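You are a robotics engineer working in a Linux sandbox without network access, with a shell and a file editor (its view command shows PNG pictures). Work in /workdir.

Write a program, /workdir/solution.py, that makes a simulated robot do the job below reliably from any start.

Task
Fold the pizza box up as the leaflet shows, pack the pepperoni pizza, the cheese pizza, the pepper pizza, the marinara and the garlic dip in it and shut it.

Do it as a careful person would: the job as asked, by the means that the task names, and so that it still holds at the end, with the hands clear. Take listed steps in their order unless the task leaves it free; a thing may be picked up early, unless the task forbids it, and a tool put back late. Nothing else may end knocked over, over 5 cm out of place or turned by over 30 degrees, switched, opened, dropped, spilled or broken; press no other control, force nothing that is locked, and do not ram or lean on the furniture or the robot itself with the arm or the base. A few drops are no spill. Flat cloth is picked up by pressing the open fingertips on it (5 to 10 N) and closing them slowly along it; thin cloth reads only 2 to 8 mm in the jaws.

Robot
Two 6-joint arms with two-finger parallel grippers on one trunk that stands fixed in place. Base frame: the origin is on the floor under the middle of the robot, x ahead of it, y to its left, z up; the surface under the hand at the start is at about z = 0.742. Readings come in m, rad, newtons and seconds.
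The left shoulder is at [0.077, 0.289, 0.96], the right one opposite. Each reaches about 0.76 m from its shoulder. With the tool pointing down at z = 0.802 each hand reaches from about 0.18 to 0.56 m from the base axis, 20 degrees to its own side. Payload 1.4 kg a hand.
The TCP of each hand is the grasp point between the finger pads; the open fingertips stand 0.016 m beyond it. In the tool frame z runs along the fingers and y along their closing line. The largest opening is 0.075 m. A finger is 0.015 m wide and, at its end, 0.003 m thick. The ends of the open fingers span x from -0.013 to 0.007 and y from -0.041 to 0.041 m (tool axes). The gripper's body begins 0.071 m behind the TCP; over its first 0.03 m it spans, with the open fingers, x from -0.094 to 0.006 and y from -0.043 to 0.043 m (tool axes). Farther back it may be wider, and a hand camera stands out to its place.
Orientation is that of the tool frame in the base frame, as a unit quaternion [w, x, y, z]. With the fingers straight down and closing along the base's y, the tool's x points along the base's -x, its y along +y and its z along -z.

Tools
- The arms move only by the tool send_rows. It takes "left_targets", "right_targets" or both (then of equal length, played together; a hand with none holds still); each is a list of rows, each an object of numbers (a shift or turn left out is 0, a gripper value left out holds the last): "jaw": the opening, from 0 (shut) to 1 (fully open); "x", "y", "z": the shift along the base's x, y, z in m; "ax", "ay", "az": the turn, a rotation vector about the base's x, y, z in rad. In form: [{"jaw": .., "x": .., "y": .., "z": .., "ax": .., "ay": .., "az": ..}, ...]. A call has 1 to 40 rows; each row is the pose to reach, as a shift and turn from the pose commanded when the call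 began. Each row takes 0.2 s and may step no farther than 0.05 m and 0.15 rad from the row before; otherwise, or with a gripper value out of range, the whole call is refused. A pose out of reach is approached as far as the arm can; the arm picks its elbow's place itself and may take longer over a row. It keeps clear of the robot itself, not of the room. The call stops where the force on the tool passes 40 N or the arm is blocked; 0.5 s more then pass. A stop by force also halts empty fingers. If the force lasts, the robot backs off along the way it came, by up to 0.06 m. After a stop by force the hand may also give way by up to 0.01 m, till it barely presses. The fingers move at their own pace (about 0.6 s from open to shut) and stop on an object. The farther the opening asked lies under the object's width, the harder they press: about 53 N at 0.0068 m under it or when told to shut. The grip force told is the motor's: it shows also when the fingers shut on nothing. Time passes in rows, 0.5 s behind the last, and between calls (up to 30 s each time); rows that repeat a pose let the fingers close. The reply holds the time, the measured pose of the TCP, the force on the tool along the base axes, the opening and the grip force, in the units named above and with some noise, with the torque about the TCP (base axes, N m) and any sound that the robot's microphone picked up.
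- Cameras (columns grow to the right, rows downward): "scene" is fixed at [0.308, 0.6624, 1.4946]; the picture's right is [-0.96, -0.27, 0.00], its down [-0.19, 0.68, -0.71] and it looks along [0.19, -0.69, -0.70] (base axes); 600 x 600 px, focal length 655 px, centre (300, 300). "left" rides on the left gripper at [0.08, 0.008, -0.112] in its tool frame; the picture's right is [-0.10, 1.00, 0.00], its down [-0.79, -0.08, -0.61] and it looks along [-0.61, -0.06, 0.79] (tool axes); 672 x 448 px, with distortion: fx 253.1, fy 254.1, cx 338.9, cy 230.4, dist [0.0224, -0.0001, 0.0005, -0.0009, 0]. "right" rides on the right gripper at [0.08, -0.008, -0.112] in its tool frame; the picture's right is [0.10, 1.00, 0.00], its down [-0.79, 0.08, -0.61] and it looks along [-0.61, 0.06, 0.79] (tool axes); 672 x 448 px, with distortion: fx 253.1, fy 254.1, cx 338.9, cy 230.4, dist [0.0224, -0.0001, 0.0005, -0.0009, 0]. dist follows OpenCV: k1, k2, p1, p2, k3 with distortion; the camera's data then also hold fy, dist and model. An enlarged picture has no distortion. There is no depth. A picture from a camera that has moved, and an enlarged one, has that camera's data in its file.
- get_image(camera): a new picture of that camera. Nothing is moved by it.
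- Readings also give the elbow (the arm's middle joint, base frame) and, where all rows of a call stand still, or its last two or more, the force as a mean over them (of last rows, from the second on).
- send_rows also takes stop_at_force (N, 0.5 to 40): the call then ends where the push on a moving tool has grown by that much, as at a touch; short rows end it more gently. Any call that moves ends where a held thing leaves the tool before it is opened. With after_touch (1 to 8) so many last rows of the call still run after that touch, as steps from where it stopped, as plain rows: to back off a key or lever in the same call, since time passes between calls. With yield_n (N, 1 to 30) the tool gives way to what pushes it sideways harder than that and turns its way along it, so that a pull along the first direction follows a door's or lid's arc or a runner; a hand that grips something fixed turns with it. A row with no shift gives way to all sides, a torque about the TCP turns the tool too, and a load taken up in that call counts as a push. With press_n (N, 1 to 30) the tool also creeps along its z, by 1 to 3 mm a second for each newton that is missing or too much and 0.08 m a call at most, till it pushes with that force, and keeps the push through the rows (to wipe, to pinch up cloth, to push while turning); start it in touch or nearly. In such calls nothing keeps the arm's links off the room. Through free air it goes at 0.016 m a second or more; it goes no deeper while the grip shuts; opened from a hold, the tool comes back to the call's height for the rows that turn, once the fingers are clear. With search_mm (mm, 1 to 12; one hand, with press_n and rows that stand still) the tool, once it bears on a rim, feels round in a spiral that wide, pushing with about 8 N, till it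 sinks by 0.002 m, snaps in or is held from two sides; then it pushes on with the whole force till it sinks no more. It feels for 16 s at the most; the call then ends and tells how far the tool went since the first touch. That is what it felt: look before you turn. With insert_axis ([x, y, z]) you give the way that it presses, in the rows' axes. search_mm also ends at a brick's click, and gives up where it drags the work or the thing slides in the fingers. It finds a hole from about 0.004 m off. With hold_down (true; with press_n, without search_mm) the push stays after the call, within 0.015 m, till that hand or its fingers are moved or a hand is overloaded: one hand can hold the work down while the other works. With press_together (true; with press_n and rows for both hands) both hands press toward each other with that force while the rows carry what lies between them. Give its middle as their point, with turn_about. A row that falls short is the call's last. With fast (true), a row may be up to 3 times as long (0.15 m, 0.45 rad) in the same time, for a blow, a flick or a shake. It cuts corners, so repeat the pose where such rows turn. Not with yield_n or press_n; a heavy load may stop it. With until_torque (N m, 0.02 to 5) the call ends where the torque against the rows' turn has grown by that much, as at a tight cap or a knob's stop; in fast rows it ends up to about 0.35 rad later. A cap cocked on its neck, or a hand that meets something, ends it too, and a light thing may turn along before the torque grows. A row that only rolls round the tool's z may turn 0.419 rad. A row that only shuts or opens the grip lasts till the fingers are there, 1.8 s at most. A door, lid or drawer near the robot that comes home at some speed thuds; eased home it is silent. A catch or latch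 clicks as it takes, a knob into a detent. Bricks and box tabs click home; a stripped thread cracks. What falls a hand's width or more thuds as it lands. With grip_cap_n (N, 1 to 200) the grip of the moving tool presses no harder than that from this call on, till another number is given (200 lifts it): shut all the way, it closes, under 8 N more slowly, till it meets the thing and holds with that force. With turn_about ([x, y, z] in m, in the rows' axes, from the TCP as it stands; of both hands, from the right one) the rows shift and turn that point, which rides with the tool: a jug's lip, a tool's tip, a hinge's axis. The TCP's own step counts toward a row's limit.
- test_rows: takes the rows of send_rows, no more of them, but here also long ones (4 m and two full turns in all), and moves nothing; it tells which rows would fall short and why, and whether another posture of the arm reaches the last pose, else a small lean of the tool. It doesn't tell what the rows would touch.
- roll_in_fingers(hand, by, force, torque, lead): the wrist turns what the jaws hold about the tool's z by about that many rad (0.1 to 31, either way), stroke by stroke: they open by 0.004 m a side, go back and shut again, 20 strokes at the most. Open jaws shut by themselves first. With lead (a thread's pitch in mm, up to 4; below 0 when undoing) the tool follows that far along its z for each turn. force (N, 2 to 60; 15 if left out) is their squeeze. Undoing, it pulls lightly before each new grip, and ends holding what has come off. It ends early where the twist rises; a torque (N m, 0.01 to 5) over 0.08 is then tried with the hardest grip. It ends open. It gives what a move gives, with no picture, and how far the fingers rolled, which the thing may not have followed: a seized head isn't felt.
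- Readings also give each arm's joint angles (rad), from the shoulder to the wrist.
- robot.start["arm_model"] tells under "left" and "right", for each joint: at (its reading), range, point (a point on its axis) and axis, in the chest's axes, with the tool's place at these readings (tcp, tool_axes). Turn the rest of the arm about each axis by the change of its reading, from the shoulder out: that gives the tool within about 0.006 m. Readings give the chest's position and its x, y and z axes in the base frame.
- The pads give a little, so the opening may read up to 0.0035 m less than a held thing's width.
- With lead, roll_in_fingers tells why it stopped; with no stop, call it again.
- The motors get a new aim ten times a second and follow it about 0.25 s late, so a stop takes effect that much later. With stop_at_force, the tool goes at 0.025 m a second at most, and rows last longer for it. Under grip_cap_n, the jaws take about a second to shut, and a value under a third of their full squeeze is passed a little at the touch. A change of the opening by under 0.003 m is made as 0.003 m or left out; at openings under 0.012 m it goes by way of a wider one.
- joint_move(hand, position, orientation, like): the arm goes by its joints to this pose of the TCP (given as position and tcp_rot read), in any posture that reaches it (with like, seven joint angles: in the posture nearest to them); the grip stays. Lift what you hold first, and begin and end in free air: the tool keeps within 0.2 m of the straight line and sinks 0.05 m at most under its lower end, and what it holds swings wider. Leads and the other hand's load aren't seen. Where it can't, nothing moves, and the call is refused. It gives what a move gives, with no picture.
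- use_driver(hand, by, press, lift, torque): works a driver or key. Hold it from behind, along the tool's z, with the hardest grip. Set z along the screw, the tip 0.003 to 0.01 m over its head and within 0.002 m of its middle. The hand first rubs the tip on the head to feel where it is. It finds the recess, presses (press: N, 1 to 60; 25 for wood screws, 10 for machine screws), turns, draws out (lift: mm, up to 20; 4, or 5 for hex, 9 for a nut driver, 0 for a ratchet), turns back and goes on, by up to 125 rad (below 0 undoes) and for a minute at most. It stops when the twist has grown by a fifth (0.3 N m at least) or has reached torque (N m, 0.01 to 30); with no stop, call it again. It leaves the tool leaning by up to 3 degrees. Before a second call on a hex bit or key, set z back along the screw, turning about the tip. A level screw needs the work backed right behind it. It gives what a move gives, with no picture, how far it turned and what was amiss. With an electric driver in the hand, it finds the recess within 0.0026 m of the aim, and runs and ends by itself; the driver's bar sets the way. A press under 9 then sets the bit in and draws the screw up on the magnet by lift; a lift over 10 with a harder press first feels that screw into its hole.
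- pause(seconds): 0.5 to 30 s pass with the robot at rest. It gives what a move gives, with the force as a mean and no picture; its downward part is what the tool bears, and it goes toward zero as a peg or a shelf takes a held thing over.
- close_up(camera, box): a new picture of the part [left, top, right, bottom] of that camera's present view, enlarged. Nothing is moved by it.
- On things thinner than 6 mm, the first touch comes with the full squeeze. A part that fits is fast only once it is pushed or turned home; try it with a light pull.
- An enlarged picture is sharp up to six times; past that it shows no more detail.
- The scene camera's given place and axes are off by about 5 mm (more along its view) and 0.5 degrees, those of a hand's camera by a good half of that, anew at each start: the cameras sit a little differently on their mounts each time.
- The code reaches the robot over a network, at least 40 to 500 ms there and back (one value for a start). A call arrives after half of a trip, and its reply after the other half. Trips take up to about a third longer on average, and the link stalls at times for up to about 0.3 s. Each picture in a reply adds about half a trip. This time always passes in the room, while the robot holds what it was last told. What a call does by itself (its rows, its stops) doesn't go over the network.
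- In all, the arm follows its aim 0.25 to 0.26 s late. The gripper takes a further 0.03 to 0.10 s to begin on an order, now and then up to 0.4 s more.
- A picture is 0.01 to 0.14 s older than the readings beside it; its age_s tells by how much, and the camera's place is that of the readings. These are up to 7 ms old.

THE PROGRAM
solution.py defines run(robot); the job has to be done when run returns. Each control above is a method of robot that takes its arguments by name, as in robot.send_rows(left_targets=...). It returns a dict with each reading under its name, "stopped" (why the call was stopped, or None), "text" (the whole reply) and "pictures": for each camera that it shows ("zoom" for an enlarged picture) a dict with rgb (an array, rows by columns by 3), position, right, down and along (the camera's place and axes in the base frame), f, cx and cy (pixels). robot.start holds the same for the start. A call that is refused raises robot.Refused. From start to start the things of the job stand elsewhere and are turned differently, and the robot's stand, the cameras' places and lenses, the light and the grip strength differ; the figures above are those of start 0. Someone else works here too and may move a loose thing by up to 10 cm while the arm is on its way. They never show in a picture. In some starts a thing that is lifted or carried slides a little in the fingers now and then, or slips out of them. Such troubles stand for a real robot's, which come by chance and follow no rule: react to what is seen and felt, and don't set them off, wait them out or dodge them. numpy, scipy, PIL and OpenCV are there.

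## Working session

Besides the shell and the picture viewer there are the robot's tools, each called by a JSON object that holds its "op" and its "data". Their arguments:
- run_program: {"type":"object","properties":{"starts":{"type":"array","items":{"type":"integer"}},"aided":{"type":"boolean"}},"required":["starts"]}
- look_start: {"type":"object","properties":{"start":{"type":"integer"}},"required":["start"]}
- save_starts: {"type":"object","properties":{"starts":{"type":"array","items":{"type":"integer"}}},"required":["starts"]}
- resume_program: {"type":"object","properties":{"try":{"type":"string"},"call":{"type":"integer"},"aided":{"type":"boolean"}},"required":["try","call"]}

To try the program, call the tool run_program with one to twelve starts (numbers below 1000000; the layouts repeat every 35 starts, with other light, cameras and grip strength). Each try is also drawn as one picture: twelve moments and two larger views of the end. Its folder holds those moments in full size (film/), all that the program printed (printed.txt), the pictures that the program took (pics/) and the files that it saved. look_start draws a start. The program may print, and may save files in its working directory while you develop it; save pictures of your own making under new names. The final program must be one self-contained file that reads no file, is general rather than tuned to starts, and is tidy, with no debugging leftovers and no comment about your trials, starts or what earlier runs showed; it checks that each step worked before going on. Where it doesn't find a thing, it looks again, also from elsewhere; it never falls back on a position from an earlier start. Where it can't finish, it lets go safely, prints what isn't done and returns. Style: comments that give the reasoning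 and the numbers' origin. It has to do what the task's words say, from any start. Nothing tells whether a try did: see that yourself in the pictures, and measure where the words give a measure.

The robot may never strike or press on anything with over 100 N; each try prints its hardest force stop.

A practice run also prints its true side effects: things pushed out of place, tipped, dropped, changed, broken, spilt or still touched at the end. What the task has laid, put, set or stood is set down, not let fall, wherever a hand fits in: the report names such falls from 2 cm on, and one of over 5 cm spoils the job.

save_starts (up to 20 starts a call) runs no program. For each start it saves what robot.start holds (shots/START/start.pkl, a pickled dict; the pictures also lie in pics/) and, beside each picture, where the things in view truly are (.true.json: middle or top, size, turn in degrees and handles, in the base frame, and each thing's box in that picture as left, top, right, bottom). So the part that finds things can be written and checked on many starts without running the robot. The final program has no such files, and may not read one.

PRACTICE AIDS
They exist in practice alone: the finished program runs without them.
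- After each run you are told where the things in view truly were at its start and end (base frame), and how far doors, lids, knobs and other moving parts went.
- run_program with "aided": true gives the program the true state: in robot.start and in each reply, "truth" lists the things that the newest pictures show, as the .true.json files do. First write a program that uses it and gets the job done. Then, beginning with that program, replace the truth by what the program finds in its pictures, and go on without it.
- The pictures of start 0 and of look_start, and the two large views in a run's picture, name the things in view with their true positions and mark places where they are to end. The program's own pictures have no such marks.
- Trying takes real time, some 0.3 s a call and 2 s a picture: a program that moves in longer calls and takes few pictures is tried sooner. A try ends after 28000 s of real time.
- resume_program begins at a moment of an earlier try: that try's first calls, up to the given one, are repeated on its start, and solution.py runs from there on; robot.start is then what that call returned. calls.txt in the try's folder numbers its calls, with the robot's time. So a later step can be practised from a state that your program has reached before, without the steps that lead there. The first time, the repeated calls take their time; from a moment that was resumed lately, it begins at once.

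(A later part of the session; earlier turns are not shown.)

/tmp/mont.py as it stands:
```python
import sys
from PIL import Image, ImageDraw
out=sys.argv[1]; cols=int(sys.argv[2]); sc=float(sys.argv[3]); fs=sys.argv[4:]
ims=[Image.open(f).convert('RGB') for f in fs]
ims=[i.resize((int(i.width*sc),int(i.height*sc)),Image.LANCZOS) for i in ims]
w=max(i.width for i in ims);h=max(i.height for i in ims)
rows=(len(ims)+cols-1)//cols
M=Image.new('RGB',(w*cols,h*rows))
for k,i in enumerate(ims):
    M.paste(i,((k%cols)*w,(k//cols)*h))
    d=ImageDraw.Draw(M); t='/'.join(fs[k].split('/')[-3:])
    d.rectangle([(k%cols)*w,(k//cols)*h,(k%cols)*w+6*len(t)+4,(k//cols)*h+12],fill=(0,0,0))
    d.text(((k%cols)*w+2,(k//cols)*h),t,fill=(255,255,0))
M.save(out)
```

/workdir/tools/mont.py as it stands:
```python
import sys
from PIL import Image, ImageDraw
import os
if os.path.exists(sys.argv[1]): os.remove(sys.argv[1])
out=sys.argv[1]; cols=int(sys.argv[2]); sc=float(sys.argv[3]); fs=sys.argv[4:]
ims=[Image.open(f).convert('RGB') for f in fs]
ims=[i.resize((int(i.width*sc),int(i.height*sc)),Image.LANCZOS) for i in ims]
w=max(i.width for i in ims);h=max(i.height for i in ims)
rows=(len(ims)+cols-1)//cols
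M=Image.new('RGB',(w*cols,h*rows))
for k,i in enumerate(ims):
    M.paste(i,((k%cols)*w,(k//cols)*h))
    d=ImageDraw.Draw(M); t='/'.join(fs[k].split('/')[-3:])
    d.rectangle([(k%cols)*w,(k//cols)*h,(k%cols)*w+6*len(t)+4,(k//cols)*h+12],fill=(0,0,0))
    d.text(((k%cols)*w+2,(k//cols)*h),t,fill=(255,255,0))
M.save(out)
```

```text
truly, at the start (base frame, m): pizza box middle [0.375, -0.102, 0.742], turned -97.0 degrees; pepperoni pizza middle [0.534, 0.157, 0.758], turned -84.0 degrees; pizza box inside top [0.377, -0.103, 0.743], turned -97.0 degrees; cheese pizza middle [0.46, 0.15, 0.758], turned -82.0 degrees; pepper pizza middle [0.387, 0.144, 0.758], turned -85.0 degrees; marinara middle [0.312, 0.177, 0.759], turned -85.0 degrees; garlic dip middle [0.318, 0.098, 0.759], turned -85.0 degrees; pizza box front wall middle [0.274, -0.09, 0.742], turned to -0.0 degrees (shut 90.0, open 0.0); pizza box wall top middle [0.247, -0.087, 0.742], turned to -0.0 degrees (shut 90.0, open 0.0); wooden serving board middle [0.42, 0.147, 0.744], turned -85.0 degrees; pizza box right front ear middle [0.259, -0.205, 0.742], turned to -0.0 degrees (shut 90.0, open 0.0); pizza box inner wall middle [0.219, -0.083, 0.742], turned to 0.0 degrees (shut 90.0, open 0.0); pizza box right side middle [0.361, -0.218, 0.742], turned to 0.0 degrees (shut 90.0, open 0.0); orange t-shirt middle [0.316, 0.389, 0.767], its own corners (two of the hem, then the upper outer ends) [[0.342, 0.335, 0.746], [0.294, 0.358, 0.742], [0.349, 0.4, 0.741], [0.171, 0.38, 0.747]], the middle of its top edge [0.276, 0.427, 0.742], 20% lying open; pizza box left front ear middle [0.287, 0.025, 0.742], turned to -0.0 degrees (shut 90.0, open 0.0); pizza box left side middle [0.389, 0.013, 0.742], turned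 to 0.0 degrees (shut 90.0, open 0.0)
truly, at the end (base frame, m): pizza box middle [0.35, -0.1, 0.742], turned -77.0 degrees; pepperoni pizza middle [0.367, -0.045, 0.753], turned 13.0 degrees; pizza box inside top [0.352, -0.099, 0.743], turned -77.0 degrees; cheese pizza middle [0.377, -0.101, 0.753], turned 13.0 degrees; pepper pizza middle [0.391, -0.149, 0.753], turned 12.0 degrees; marinara middle [0.324, -0.149, 0.754], turned 18.0 degrees; garlic dip middle [0.306, -0.069, 0.754], turned 17.0 degrees; folded orange t-shirt middle [0.327, -0.391, 0.771], turned -91.0 degrees; orange t-shirt middle [0.316, 0.389, 0.767], its own corners (two of the hem, then the upper outer ends) [[0.342, 0.335, 0.746], [0.294, 0.358, 0.742], [0.349, 0.4, 0.741], [0.171, 0.38, 0.747]], the middle of its top edge [0.276, 0.427, 0.742], 20% lying open; folded orange t-shirt middle [0.324, -0.404, 0.751], turned -94.0 degrees; pizza box right side middle [0.371, -0.189, 0.766], turned to 90.1 degrees (shut 90.0, open 0.0); pizza box right lid wing middle [0.373, -0.182, 0.771], turned to 94.0 degrees (shut 90.0, open 0.0); crayons middle [0.513, 0.39, 0.75], turned -81.0 degrees; pizza box right front ear middle [0.293, -0.177, 0.766], turned to 89.6 degrees (shut 90.0, open 0.0); prize tray middle [0.534, -0.351, 0.755], turned -105.0 degrees; yo-yo middle [0.529, 0.285, 0.756], turned -87.0 degrees
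truly, parts that move: pizza box front wall turns from 90 (shut) to 0 (open) degrees: -0 at the start, -4 to 90.7 on the way, 89.4 at the end; pizza box wall top turns from 90 (shut) to 0 (open) degrees: -0 at the start, -0.3 to 86.5 on the way, 84.5 at the end; pizza box right front ear turns from 90 (shut) to 0 (open) degrees: -0 at the start, -29.9 to 139.8 on the way, 89.6 at the end; pizza box inner wall turns from 90 (shut) to 0 (open) degrees: 0 at the start, 0 to 154.8 on the way, 94.7 at the end; pizza box right side turns from 90 (shut) to 0 (open) degrees: 0 at the start, 0 to 148.7 on the way, 90.1 at the end; pizza box left front ear turns from 90 (shut) to 0 (open) degrees: -0 at the start, -46.2 to 140.2 on the way, 89.6 at the end; pizza box left side turns from 90 (shut) to 0 (open) degrees: 0 at the start, 0 to 152.6 on the way, 89.3 at the end; pizza box right back ear turns from 90 (shut) to 0 (open) degrees: 0 at the start, -30.5 to 154.6 on the way, 89.4 at the end

start 147: the program ran to its end; ended at 3532 s after 1022 calls; force stops 0; side effects: none; picture: runs/097_start147/film.png
truly, at the start (base frame, m): pizza box middle [0.356, -0.136, 0.749], turned -105.0 degrees; pepperoni pizza middle [0.659, 0.075, 0.765], turned -93.0 degrees; pizza box inside top [0.358, -0.137, 0.75], turned -105.0 degrees; cheese pizza middle [0.586, 0.081, 0.765], turned -91.0 degrees; pepper pizza middle [0.512, 0.086, 0.765], turned -94.0 degrees; marinara middle [0.443, 0.131, 0.766], turned -94.0 degrees; garlic dip middle [0.437, 0.051, 0.766], turned -94.0 degrees; pizza box wall top middle [0.232, -0.102, 0.749], turned to -0.0 degrees (shut 90.0, open 0.0); pizza box front wall middle [0.259, -0.109, 0.749], turned to -0.0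 degrees (shut 90.0, open 0.0); pizza box inner wall middle [0.206, -0.095, 0.749], turned to -0.0 degrees (shut 90.0, open 0.0); pizza box left front ear middle [0.289, 0.003, 0.749], turned to -0.0 degrees (shut 90.0, open 0.0); pizza box left side middle [0.387, -0.024, 0.749], turned to 0.0 degrees (shut 90.0, open 0.0); pizza box right front ear middle [0.227, -0.221, 0.749], turned to -0.0 degrees (shut 90.0, open 0.0); pizza box right side middle [0.325, -0.248, 0.749], turned to 0.0 degrees (shut 90.0, open 0.0); pizza box back wall middle [0.454, -0.163, 0.749], turned to -0.0 degrees (shut 90.0, open 0.0); orange t-shirt middle [0.473, 0.335, 0.774], its own corners (two of the hem, then the upper outer ends) [[0.491, 0.278, 0.753], [0.447, 0.308, 0.749], [0.507, 0.341, 0.748], [0.327, 0.346, 0.754]], the middle of its top edge [0.438, 0.378, 0.749], 20% lying open
truly, at the end (base frame, m): pizza box middle [0.365, -0.109, 0.749], turned -125.0 degrees; pepperoni pizza middle [0.418, -0.087, 0.76], turned -35.0 degrees; pizza box inside top [0.367, -0.11, 0.75], turned -125.0 degrees; cheese pizza middle [0.385, -0.129, 0.76], turned -36.0 degrees; pepper pizza middle [0.359, -0.172, 0.76], turned -37.0 degrees; marinara middle [0.314, -0.123, 0.761], turned -40.0 degrees; garlic dip middle [0.397, 0.009, 0.78], turned 11.0 degrees; pizza box right lid wing middle [0.445, -0.27, 0.845], turned to 93.8 degrees (shut 90.0, open 0.0); pizza box lid flap middle [0.542, -0.232, 0.895], turned to 65.3 degrees (shut 90.0, open 0.0); pizza box lid middle [0.503, -0.205, 0.829], turned to -0.0 degrees (shut 90.0, open 0.0); pizza box right back ear middle [0.39, -0.206, 0.774], turned to 85.1 degrees (shut 90.0, open 0.0); pizza box wall top middle [0.305, -0.067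, 0.798], turned to 85.6 degrees (shut 90.0, open 0.0); pizza box right side middle [0.313, -0.185, 0.773], turned to 89.0 degrees (shut 90.0, open 0.0); pizza box left lid wing middle [0.545, -0.127, 0.845], turned to 87.7 degrees (shut 90.0, open 0.0); orange t-shirt middle [0.473, 0.335, 0.774], its own corners (two of the hem, then the upper outer ends) [[0.491, 0.278, 0.753], [0.447, 0.308, 0.749], [0.507, 0.341, 0.748], [0.327, 0.346, 0.754]], the middle of its top edge [0.438, 0.378, 0.749], 20% lying open; pizza box back wall middle [0.443, -0.164, 0.765], turned to 41.4 degrees (shut 90.0, open 0.0)
truly, parts that move: pizza box wall top turns from 90 (shut) to 0 (open) degrees: -0 at the start, -0.4 to 87.9 on the way, 85.6 at the end; pizza box front wall turns from 90 (shut) to 0 (open) degrees: -0 at the start, -2.8 to 90.7 on the way, 89.4 at the end; pizza box inner wall turns from 90 (shut) to 0 (open) degrees: -0 at the start, -0 to 154.9 on the way, 93.5 at the end; pizza box left front ear turns from 90 (shut) to 0 (open) degrees: -0 at the start, -47.1 to 140.5 on the way, 89.6 at the end; pizza box left side turns from 90 (shut) to 0 (open) degrees: 0 at the start, 0 to 152.9 on the way, 89 at the end; pizza box right front ear turns from 90 (shut) to 0 (open) degrees: -0 at the start, -18.9 to 139.9 on the way, 89.6 at the end; pizza box right side turns from 90 (shut) to 0 (open) degrees: 0 at the start, 0 to 144.5 on the way, 89 at the end; pizza box back wall turns from 90 (shut) to 0 (open) degrees: -0 at the start, -5.1 to 87.9 on the way, 41.4 at the end
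Trouble when trying to pack the pepperoni pizza: the pepperoni pizza isn't in the left hand
Trouble when trying to pack the garlic dip: the garlic dip isn't in the left hand
Trouble when trying to pack the garlic dip: the garlic dip isn't to be found
Trouble when trying to pack the garlic dip: the garlic dip isn't to be found
Trouble when trying to pack the garlic dip: the garlic dip isn't to be found
Trouble when trying to pack the garlic dip: the garlic dip isn't to be found

start 148: the program ran to its end; ended at 2899 s after 883 calls; force stops 0; side effects: none; picture: runs/097_start148/film.png
truly, at the start (base frame, m): pizza box middle [0.366, -0.204, 0.738], turned -100.0 degrees; pepperoni pizza middle [0.534, 0.052, 0.754], turned -91.0 degrees; pizza box inside top [0.368, -0.204, 0.739], turned -100.0 degrees; cheese pizza middle [0.46, 0.054, 0.754], turned -89.0 degrees; pepper pizza middle [0.386, 0.056, 0.754], turned -92.0 degrees; marinara middle [0.315, 0.098, 0.755], turned -91.0 degrees; garlic dip middle [0.313, 0.018, 0.755], turned -91.0 degrees; pizza box front wall middle [0.267, -0.187, 0.738], turned to -0.0 degrees (shut 90.0, open 0.0); pizza box wall top middle [0.239, -0.182, 0.738], turned to -0.0 degrees (shut 90.0, open 0.0); pizza box right side middle [0.347, -0.318, 0.738], turned to 0.0 degrees (shut 90.0, open 0.0); pizza box right front ear middle [0.246, -0.301, 0.738], turned to -0.0 degrees (shut 90.0, open 0.0); pizza box inner wall middle [0.212, -0.178, 0.738], turned to 0.0 degrees (shut 90.0, open 0.0); pizza box back wall middle [0.466, -0.221, 0.738], turned to -0.0 degrees (shut 90.0, open 0.0); pizza box left side middle [0.386, -0.089, 0.738], turned to 0.0 degrees (shut 90.0, open 0.0); pizza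 box left front ear middle [0.285, -0.072, 0.738], turned to -0.0 degrees (shut 90.0, open 0.0); pizza box right back ear middle [0.446, -0.335, 0.738], turned to 0.0 degrees (shut 90.0, open 0.0)
truly, at the end (base frame, m): pizza box middle [0.349, -0.201, 0.738], turned -68.0 degrees; pizza box inside top [0.35, -0.201, 0.739], turned -68.0 degrees; cheese pizza middle [0.38, -0.195, 0.749], turned -158.0 degrees; pepper pizza middle [0.396, -0.243, 0.749], turned -156.0 degrees; marinara middle [0.329, -0.252, 0.75], turned -19.0 degrees; garlic dip middle [0.299, -0.179, 0.75], turned -19.0 degrees; orange t-shirt middle [0.338, 0.302, 0.763], its own corners (two of the hem, then the upper outer ends) [[0.361, 0.247, 0.742], [0.315, 0.273, 0.738], [0.372, 0.312, 0.737], [0.192, 0.301, 0.743]], the middle of its top edge [0.3, 0.342, 0.738], 20% lying open; folded orange t-shirt middle [0.3, -0.475, 0.767], turned -93.0 degrees; pizza box right side middle [0.383, -0.286, 0.762], turned to 89.8 degrees (shut 90.0, open 0.0); pizza box right lid wing middle [0.386, -0.279, 0.765], turned to 93.2 degrees (shut 90.0, open 0.0); folded orange t-shirt middle [0.301, -0.483, 0.746], turned -94.0 degrees; pizza box wall top middle [0.281, -0.229, 0.787], turned to 87.0 degrees (shut 90.0, open 0.0); pizza box front wall middle [0.278, -0.23, 0.762], turned to 89.4 degrees (shut 90.0, open 0.0); pizza box inner wall middle [0.284, -0.228, 0.763], turned to 92.2 degrees (shut 90.0, open 0.0); pizza box lid flap middle [0.288, -0.226, 0.76], turned to 84.7 degrees (shut 90.0, open 0.0); pizza box lid middle [0.355, -0.199, 0.783], turned to 95.0 degrees (shut 90.0, open 0.0)
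truly, parts that move: pizza box front wall turns from 90 (shut) to 0 (open) degrees: -0 at the start, -0.7 to 90.7 on the way, 89.4 at the end; pizza box wall top turns from 90 (shut) to 0 (open) degrees: -0 at the start, -0.4 to 89 on the way, 87 at the end; pizza box right side turns from 90 (shut) to 0 (open) degrees: 0 at the start, 0 to 148.6 on the way, 89.8 at the end; pizza box right front ear turns from 90 (shut) to 0 (open) degrees: -0 at the start, -29.5 to 140.2 on the way, 89.6 at the end; pizza box inner wall turns from 90 (shut) to 0 (open) degrees: 0 at the start, 0 to 154.9 on the way, 92.2 at the end; pizza box back wall turns from 90 (shut) to 0 (open) degrees: -0 at the start, -1.3 to 90.5 on the way, 87.6 at the end; pizza box left side turns from 90 (shut) to 0 (open) degrees: 0 at the start, 0 to 153.2 on the way, 89.7 at the end; pizza box left front ear turns from 90 (shut) to 0 (open) degrees: -0 at the start, -48.4 to 137.5 on the way, 89.6 at the end

start 149: the program ran to its end; ended at 3073 s after 855 calls; force stops 0; side effects: none; picture: runs/097_start149/film.png
truly, at the start (base frame, m): pizza box middle [0.425, -0.095, 0.743], turned -97.0 degrees; pepperoni pizza middle [0.621, 0.171, 0.758], turned -84.0 degrees; pizza box inside top [0.426, -0.095, 0.744], turned -97.0 degrees; cheese pizza middle [0.547, 0.163, 0.758], turned -82.0 degrees; pepper pizza middle [0.474, 0.156, 0.758], turned -85.0 degrees; marinara middle [0.398, 0.189, 0.76], turned -84.0 degrees; garlic dip middle [0.406, 0.109, 0.76], turned -84.0 degrees; pizza box inner wall middle [0.269, -0.077, 0.743], turned to 0.0 degrees (shut 90.0, open 0.0); pizza box wall top middle [0.296, -0.08, 0.743], turned to -0.0 degrees (shut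 90.0, open 0.0); pizza box front wall middle [0.324, -0.083, 0.743], turned to -0.0 degrees (shut 90.0, open 0.0); pizza box left front ear middle [0.336, 0.032, 0.743], turned to -0.0 degrees (shut 90.0, open 0.0); orange t-shirt middle [0.386, 0.393, 0.768], its own corners (two of the hem, then the upper outer ends) [[0.414, 0.34, 0.747], [0.365, 0.362, 0.743], [0.418, 0.406, 0.742], [0.241, 0.377, 0.748]], the middle of its top edge [0.344, 0.429, 0.743], 20% lying open; wooden serving board middle [0.507, 0.159, 0.745], turned -84.0 degrees; pizza box right front ear middle [0.309, -0.199, 0.743], turned to -0.0 degrees (shut 90.0, open 0.0); pizza box left side middle [0.438, 0.02, 0.743], turned to 0.0 degrees (shut 90.0, open 0.0); pizza box right side middle [0.411, -0.211, 0.743], turned to 0.0 degrees (shut 90.0, open 0.0)
truly, at the end (base frame, m): pizza box middle [0.34, -0.08, 0.743], turned -80.0 degrees; pepperoni pizza middle [0.36, -0.029, 0.753], turned 10.0 degrees; pizza box inside top [0.342, -0.08, 0.744], turned -80.0 degrees; cheese pizza middle [0.369, -0.081, 0.753], turned 9.0 degrees; pepper pizza middle [0.378, -0.133, 0.753], turned 9.0 degrees; marinara middle [0.311, -0.127, 0.755], turned 17.0 degrees; garlic dip middle [0.297, -0.047, 0.755], turned 16.0 degrees; orange t-shirt middle [0.386, 0.393, 0.768], its own corners (two of the hem, then the upper outer ends) [[0.414, 0.34, 0.747], [0.365, 0.362, 0.743], [0.418, 0.406, 0.742], [0.241, 0.377, 0.748]], the middle of its top edge [0.344, 0.429, 0.743], 20% lying open; folded orange t-shirt middle [0.435, -0.374, 0.772], turned -83.0 degrees; folded orange t-shirt middle [0.433, -0.382, 0.751], turned -86.0 degrees; pizza box right side middle [0.356, -0.17, 0.767], turned to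 89.4 degrees (shut 90.0, open 0.0); pizza box right lid wing middle [0.359, -0.164, 0.771], turned to 93.3 degrees (shut 90.0, open 0.0); pizza box right front ear middle [0.279, -0.154, 0.767], turned to 89.6 degrees (shut 90.0, open 0.0); crayons middle [0.583, 0.403, 0.751], turned -78.0 degrees; pizza box wall top middle [0.267, -0.093, 0.792], turned to 85.8 degrees (shut 90.0, open 0.0); wooden serving board middle [0.507, 0.159, 0.745], turned -84.0 degrees
truly, parts that move: pizza box inner wall turns from 90 (shut) to 0 (open) degrees: 0 at the start, 0 to 154.9 on the way, 93.4 at the end; pizza box wall top turns from 90 (shut) to 0 (open) degrees: -0 at the start, -0 to 87.8 on the way, 85.8 at the end; pizza box front wall turns from 90 (shut) to 0 (open) degrees: -0 at the start, -0.1 to 90.6 on the way, 89.4 at the end; pizza box left front ear turns from 90 (shut) to 0 (open) degrees: -0 at the start, -51.2 to 140 on the way, 89.6 at the end; pizza box right front ear turns from 90 (shut) to 0 (open) degrees: -0 at the start, -16.9 to 139.9 on the way, 89.6 at the end; pizza box left side turns from 90 (shut) to 0 (open) degrees: 0 at the start, 0 to 154 on the way, 89.4 at the end; pizza box right side turns from 90 (shut) to 0 (open) degrees: 0 at the start, 0 to 143.7 on the way, 89.4 at the end; pizza box right back ear turns from 90 (shut) to 0 (open) degrees: 0 at the start, -17.2 to 153 on the way, 89.4 at the end
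Trouble when trying to pack the cheese pizza: the left hand has come down on something
```

```bash
cd /workdir && tools/sm 097 | cut -c1-220; for s in 124 140 141 149; do echo == $s; grep -B3 -A1 "come down on" runs/097_start$s/log.txt | grep -v "^  look" | cut -c1-200; done; grep -h " around " runs/097*/log.txt | sed 's/.*err \[//; s/\].*//' | awk '{print $3}' | sort -n | tr '\n' ' '
```

```text
123: | 92 | 88 | 82 | 69 85 | 74 86 | 54 88 | 0 0 1 | 88 | 92 | 67 | 40 | 6 | 3 | 5 | 4 | 7 | 180 
124: | 87 | 89 | 83 | 46 84 | 76 91 | 90 | 1 | 91 | 93 | 16 69 | 42 | 6 | 8 T | -inf 5 | 7 | 4 | 175 179 
140: T | 1 18 91 | 88 | 82 | 56 85 | 75 92 | 45 87 | 1 | 88 | 91 | 14 68 | 42 T | -inf 4 | 7 | 5 | 5 | 6 | 179 
141: | 92 | 89 | 83 | 56 85 | 74 87 | 45 83 95 | 0 1 | 92 | 94 | 66 | 43 T | -inf T -inf 5 | 6 | 4 | 6 | 6 | 180 
142: | 90 | 88 | 84 | 69 86 T | -16 64 88 | 53 86 | 1 | 89 | 93 | 67 | 41 | 7 | 5 | 5 | 7 | 5 | 179 
143: | 92 | 86 | 83 | 56 85 | 75 92 | 91 | 1 | 91 | 91 | 68 | 42 | 7 | 9 | 5 | 4 | 4 | 180 
144: | 90 T | 1 T 1 88 | 83 | 68 85 | 63 87 | 54 87 | 1 | 89 | 93 | 61 | 43 | 8 | 8 | 6 | 4 | 4 | 180 
145: | 90 | 88 | 83 | 55 85 | 64 87 | 91 T | 0 1 | 89 | 93 | 67 | 42 | 6 | 5 | 5 | 6 | 7 | 180 
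146: | 23 91 | 88 | 37 84 | 46 85 | 85 92 | 86 | 1 | 89 | 93 | 67 | 41 | 4 | 9 | 7 | 7 | 6 | 179 
147: | 91 | 86 | 46 85 | 46 85 | 85 91 | 44 87 | 0 1 | 88 | 93 | 70 | 43 | 4 | 7 T | -inf 5 | 7 T | -inf T -inf T -inf T -inf T -inf 
148: | 91 | 88 | 83 | 57 86 | 74 86 | 44 87 | 0 1 | 89 | 92 | 67 | 42 | 5 | 3 | 5 | 6 | 6 | 181 
149: | 91 | 85 | 37 85 | 46 85 | 75 91 | 86 92 | 1 | 93 | 93 | 68 | 42 | 5 T | -inf 6 | 8 | 6 | 4 | 180 
== 124
chose left 5.8 pack_path (0 8 0 0) None
  food 717l garlic1.12 peppero1.06d(-5 -4 3)
#723 around l tip [293.7 257.2  24.3] err [ 3.2 -0.6 10.5] rot [-0.2 -1.1 -0. ] F [-2.1  1.1 -0.1] gap 60.0/0.0 
TROUBLE pack the pepperoni pizza the left hand has come down on something
JOB pack the pepperoni pizza #0 -> -inf
== 140
chose right 0.0 pack_path (180 15 0 0) None
  food 732r cheese1.11d(-3 1 4) garlic1.12 pepper1.10 peppero1.05d(-5 1 5)
#737 around r tip [100.3 239.4  23.7] err [2.5 2.6 9.1] rot [ 0.9 -0.8  0.1] F [-0.5  0.5  0.7] gap 62.0/0.1 T back=42
TROUBLE pack the pepper pizza the right hand has come down on something
== 141
chose right 1.2 pack_path (180 25 0 0) None
  food 700r cheese1.10d(2 -4 3) garlic1.12d(4 -4 3) pepper1.09d(2 -4 3) peppero1.04d(1 -4 4)
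#704 around r tip [-46.8 261.2  26.8] err [ 1.   3.4 11. ] rot [ 0.8 -0.3  0. ] F [1.2 0.9 0.8] gap 62.0/0.1 
TROUBLE pack the pepper pizza the right hand has come down on something
--
chose right 1.2 pack_path (180 25 0 0) None
  food 722r cheese1.09d(2 -5 3) garlic1.12d(4 -4 2) pepper1.09d(3 -5 3) peppero1.03d(1 -7 5)
#728 around r tip [-45.6 263.8  29.5] err [ 1.8  4.5 13.4] rot [ 1.5 -0.6 -0.1] F [0.8 0.9 0.5] gap 61.6/0.0 
TROUBLE pack the pepper pizza the right hand has come down on something
JOB pack the pepper pizza #1 -> -inf
== 149
chose left 1.7 pack_path (0 8 0 0) None
  food 669l cheese1.10d(1 10 0) garlic1.12d(3 10 -0) marinar0.96d(1 8 -2) peppero1.09d(0 10 1)
#675 around l tip [232.8 275.1  20.9] err [ 1.9 -0.   8.5] rot [-0.1 -0.7 -0.1] F [-0.9 -0.6  0.6] gap 60.0/0.0 
TROUBLE pack the cheese pizza the left hand has come down on something
-3.3 -2.8 -2.5 -1.6 -1.5 -1.4 -1.4 -1. -0.9 -0.6 -0.6 -0.6 -0.5 -0.5 -0.5 -0.4 -0.2 -0.2 -0.2 -0. 0.1 0.1 0.2 0.4 0.5 0.5 0.6 0.7 0.7 0.7 0.7 0.7 0.7 0.7 0.8 0.8 0.8 0.8 0.9 0.9 1. 1.1 1.1 1.3 1.3 1.3 1.4 1.4 1.5 1.8 2. 2.2 2.3 2.6 3. 3.1 4.2 4.3 5. 6.4 7.8 8.5 9.1 10.5 11. 13.4 
```

```bash
cd /workdir && sed -n '/MARK 13/,$p' runs/097_start147/log.txt | grep -v "^  look" | cut -c1-190 | head -64
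```

```text
MARK 13 call 751 t 2693.40
  food 754l peppero1.11d(9 1 2)
chose left 5.6 rake_path (90 148 (-71 0 71)) None
  food 757l peppero1.09d(9 2 0)
  food 761l garlic1.02d(10 4 -1) marinar1.12d(9 3 -2) peppero1.12d(10 4 3)
chose left 1.2 pack_path (0 25 0 0) None
  food 766l marinar1.12d(11 3 -3) peppero1.06d(11 2 -1)
#768 around l tip [128.3 261.9  15.2] err [ 1.2 -0.7  0.7] rot [-0.2 -0.3 -0.2] F [ 0.4 -0.5 -0.4] gap 62.9/0.1 
#769 held l tip [126.7 262.1  11.1] err [-0.4 -0.4 -3.5] rot [-0.2 -0.  -0.2] F [ 0.2 -0.5  1.6] gap 39.5/1.7 
#771 held l tip [14.  52.9 83.5] err [0.4 1.9 0.1] rot [0.1 0.1 0.5] F [-0.2  0.3  0.2] gap 0.0/6.9 
TROUBLE pack the pepperoni pizza the pepperoni pizza isn't in the left hand
JOB pack the pepperoni pizza #0 -> -inf
  food 782l garlic1.10d(10 2 -1) marinar1.10d(10 1 -3) peppero1.09d(10 1 -1)
chose left 1.2 pack_path (0 25 0 0) None
  food 785l marinar1.11d(10 0 -3) peppero1.06d(10 1 -0)
#787 around l tip [123.5 258.9  15.3] err [-0.5 -1.4 -0.2] rot [-0.2 -0.   0.2] F [-0.1  1.1  0.9] gap 62.4/0.1 
#788 held l tip [121.2 258.6  10.9] err [-2.9 -1.6 -4.6] rot [-0.   0.5  0.3] F [-1.7  0.9  1. ] gap 37.2/3.5 
#795 down l tip [33.8 50.1  4.6] err [2.1 1.1 4.9] rot [-0.1 -0.3  0.3] F [-0.6  1.7  1.3] gap 37.2/3.4 T lbe=85 box=(334 -137 749 y-15 t0)
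  food 800r cheese1.12@(27 -5 2)y-1 garlic1.10d(7 -1 -1) marinar1.12d(9 2 -4) pepper1.10 peppero1.12@(30 48 2)y0
JOB pack the pepperoni pizza #1 -> 5
MARK 14 call 801 t 2834.10
  food 804l garlic1.12d(8 3 -0) marinar1.12d(9 1 -3) peppero0.99
chose right 1.2 slide_path (left (35 50 -15 0 23 0) (377 -113 745)) None
#811 work [0. 0. 0.] r tip [ 97.3 104.7  28. ] err [-0.7  2.6  0.8] rot [ 0.2 -0.2 -0.1] F [-1.8 -0.2 -1.2] gap 2.1/53.1 T box=(367 -110 749 y-35 t0)
chose left 4.0 pack_path (0 15 0 0) None
  food 818l garlic1.12d(11 4 -2) marinar1.12d(10 2 -4)
#820 around l tip [-76.4 242.4  10.3] err [ 0.5 -0.7 -1. ] rot [-0.3  0.  -0.2] F [ 1.1 -0.8  0.9] gap 64.5/0.0 
#821 held l tip [-76.1 242.5  10. ] err [ 0.8 -0.6 -1.3] rot [-0.2 -0.1 -0.4] F [ 0.9 -0.3  0.9] gap 43.9/6.5 
#825 down l tip [-35.5 -39.3   4.2] err [0.7 0.7 2.1] rot [ 0.  -0.3 -0.2] F [-1.5  1.7  1.6] gap 43.9/6.2 T back=41 box=(366 -109 749 y-35 t0)
  food 830r cheese1.12d(-0 -0 4) marinar1.12@(-35 -41 2)y-5 peppero1.11
JOB pack the marinara #0 -> 7
MARK 15 call 831 t 2926.50
  food 834l cheese1.12d(-0 1 4) garlic1.12d(9 1 -1) pepper0.99 peppero1.08
chose left 0.9 pack_path (0 8 0 0) None
  food 837l garlic1.12d(10 2 -2)
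#839 around l tip [-33.  174.7  13.3] err [ 1.  -0.7  0.7] rot [-0.2  0.1 -0.2] F [ 1.4 -0.2 -0.2] gap 65.8/0.0 
#840 held l tip [-34.9 174.9  10.7] err [-0.9 -0.5 -1.9] rot [-0.2  0.2 -0.2] F [-0.6 -0.1  1.2] gap 43.9/7.2 
#842 held l tip [-45.5  39.9  83.7] err [-0.9 -0.1  1.9] rot [0.1 0.2 0.5] F [0.1 0.7 0.1] gap 0.0/0.2 T box=(365 -109 749 y-35 t0)
TROUBLE pack the garlic dip the garlic dip isn't in the left hand
JOB pack the garlic dip #0 -> -inf
  food 853l cheese1.12 pepper1.12 peppero1.09d(-1 1 4)
  food 855l marinar1.12
  food 857l
  food 858s cheese1.12d(0 -2 4) marinar1.12 peppero1.12d(-0 -3 4)
  food 860l cheese1.11d(-2 2 4) marinar1.05 pepper1.11d(-4 4 6) peppero1.06d(-2 1 4)
  food 862l cheese0.99d(-3 9 8) pepper1.10
  food 864l
  food 865s cheese1.12 marinar1.12 peppero1.12d(-0 -4 5)
  food 867l cheese1.11d(-1 1 4) marinar1.12 pepper1.11d(-1 1 4)
  food 870r cheese1.12d(-1 2 5) marinar0.97 pepper1.12d(-1 2 4) peppero1.12
  food 872r
  food 873s cheese1.12d(1 -3 5) marinar1.12 pepper0.95d(-0 -3 5) peppero1.12
  food 876l
  food 878l
  food 880l
  food 881s cheese1.12d(1 -4 6) peppero1.12
  food 884r cheese1.12d(-0 -0 4) marinar1.12 pepper1.02d(-1 0 5) peppero1.05
  food 886r cheese0.97d(1 0 4) pepper1.12 peppero0.90
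  food 887s cheese1.12d(1 -2 5) marinar1.12 peppero1.01
TROUBLE pack the garlic dip the garlic dip isn't to be found
JOB pack the garlic dip #1 -> -inf
  food 896l cheese1.11d(-2 2 4) pepper1.00d(-2 2 4) peppero1.09d(-1 1 4)
  food 898l marinar1.12
  food 900l
```

```bash
cd /workdir && python3 tools/mont.py /tmp/m.jpg 3 0.8 runs/097_start147/food_{853,855,858}.jpg runs/097_start141/food_{700,722}.jpg runs/097_start140/food_732.jpg; cat tools/sm
```

```text
#!/bin/bash
# sm run : one line per start with the jobs' results
for d in /workdir/runs/$1_start*; do echo -n "${d##*start}: "; grep -E "^JOB|^TROUBLE|Error|^Trouble" $d/log.txt | sed -E 's/^JOB .* #0 -> /| /; s/^JOB .* -> //; s/^TROUBLE.*/T/' | tr '\n' ' '; echo; done
```

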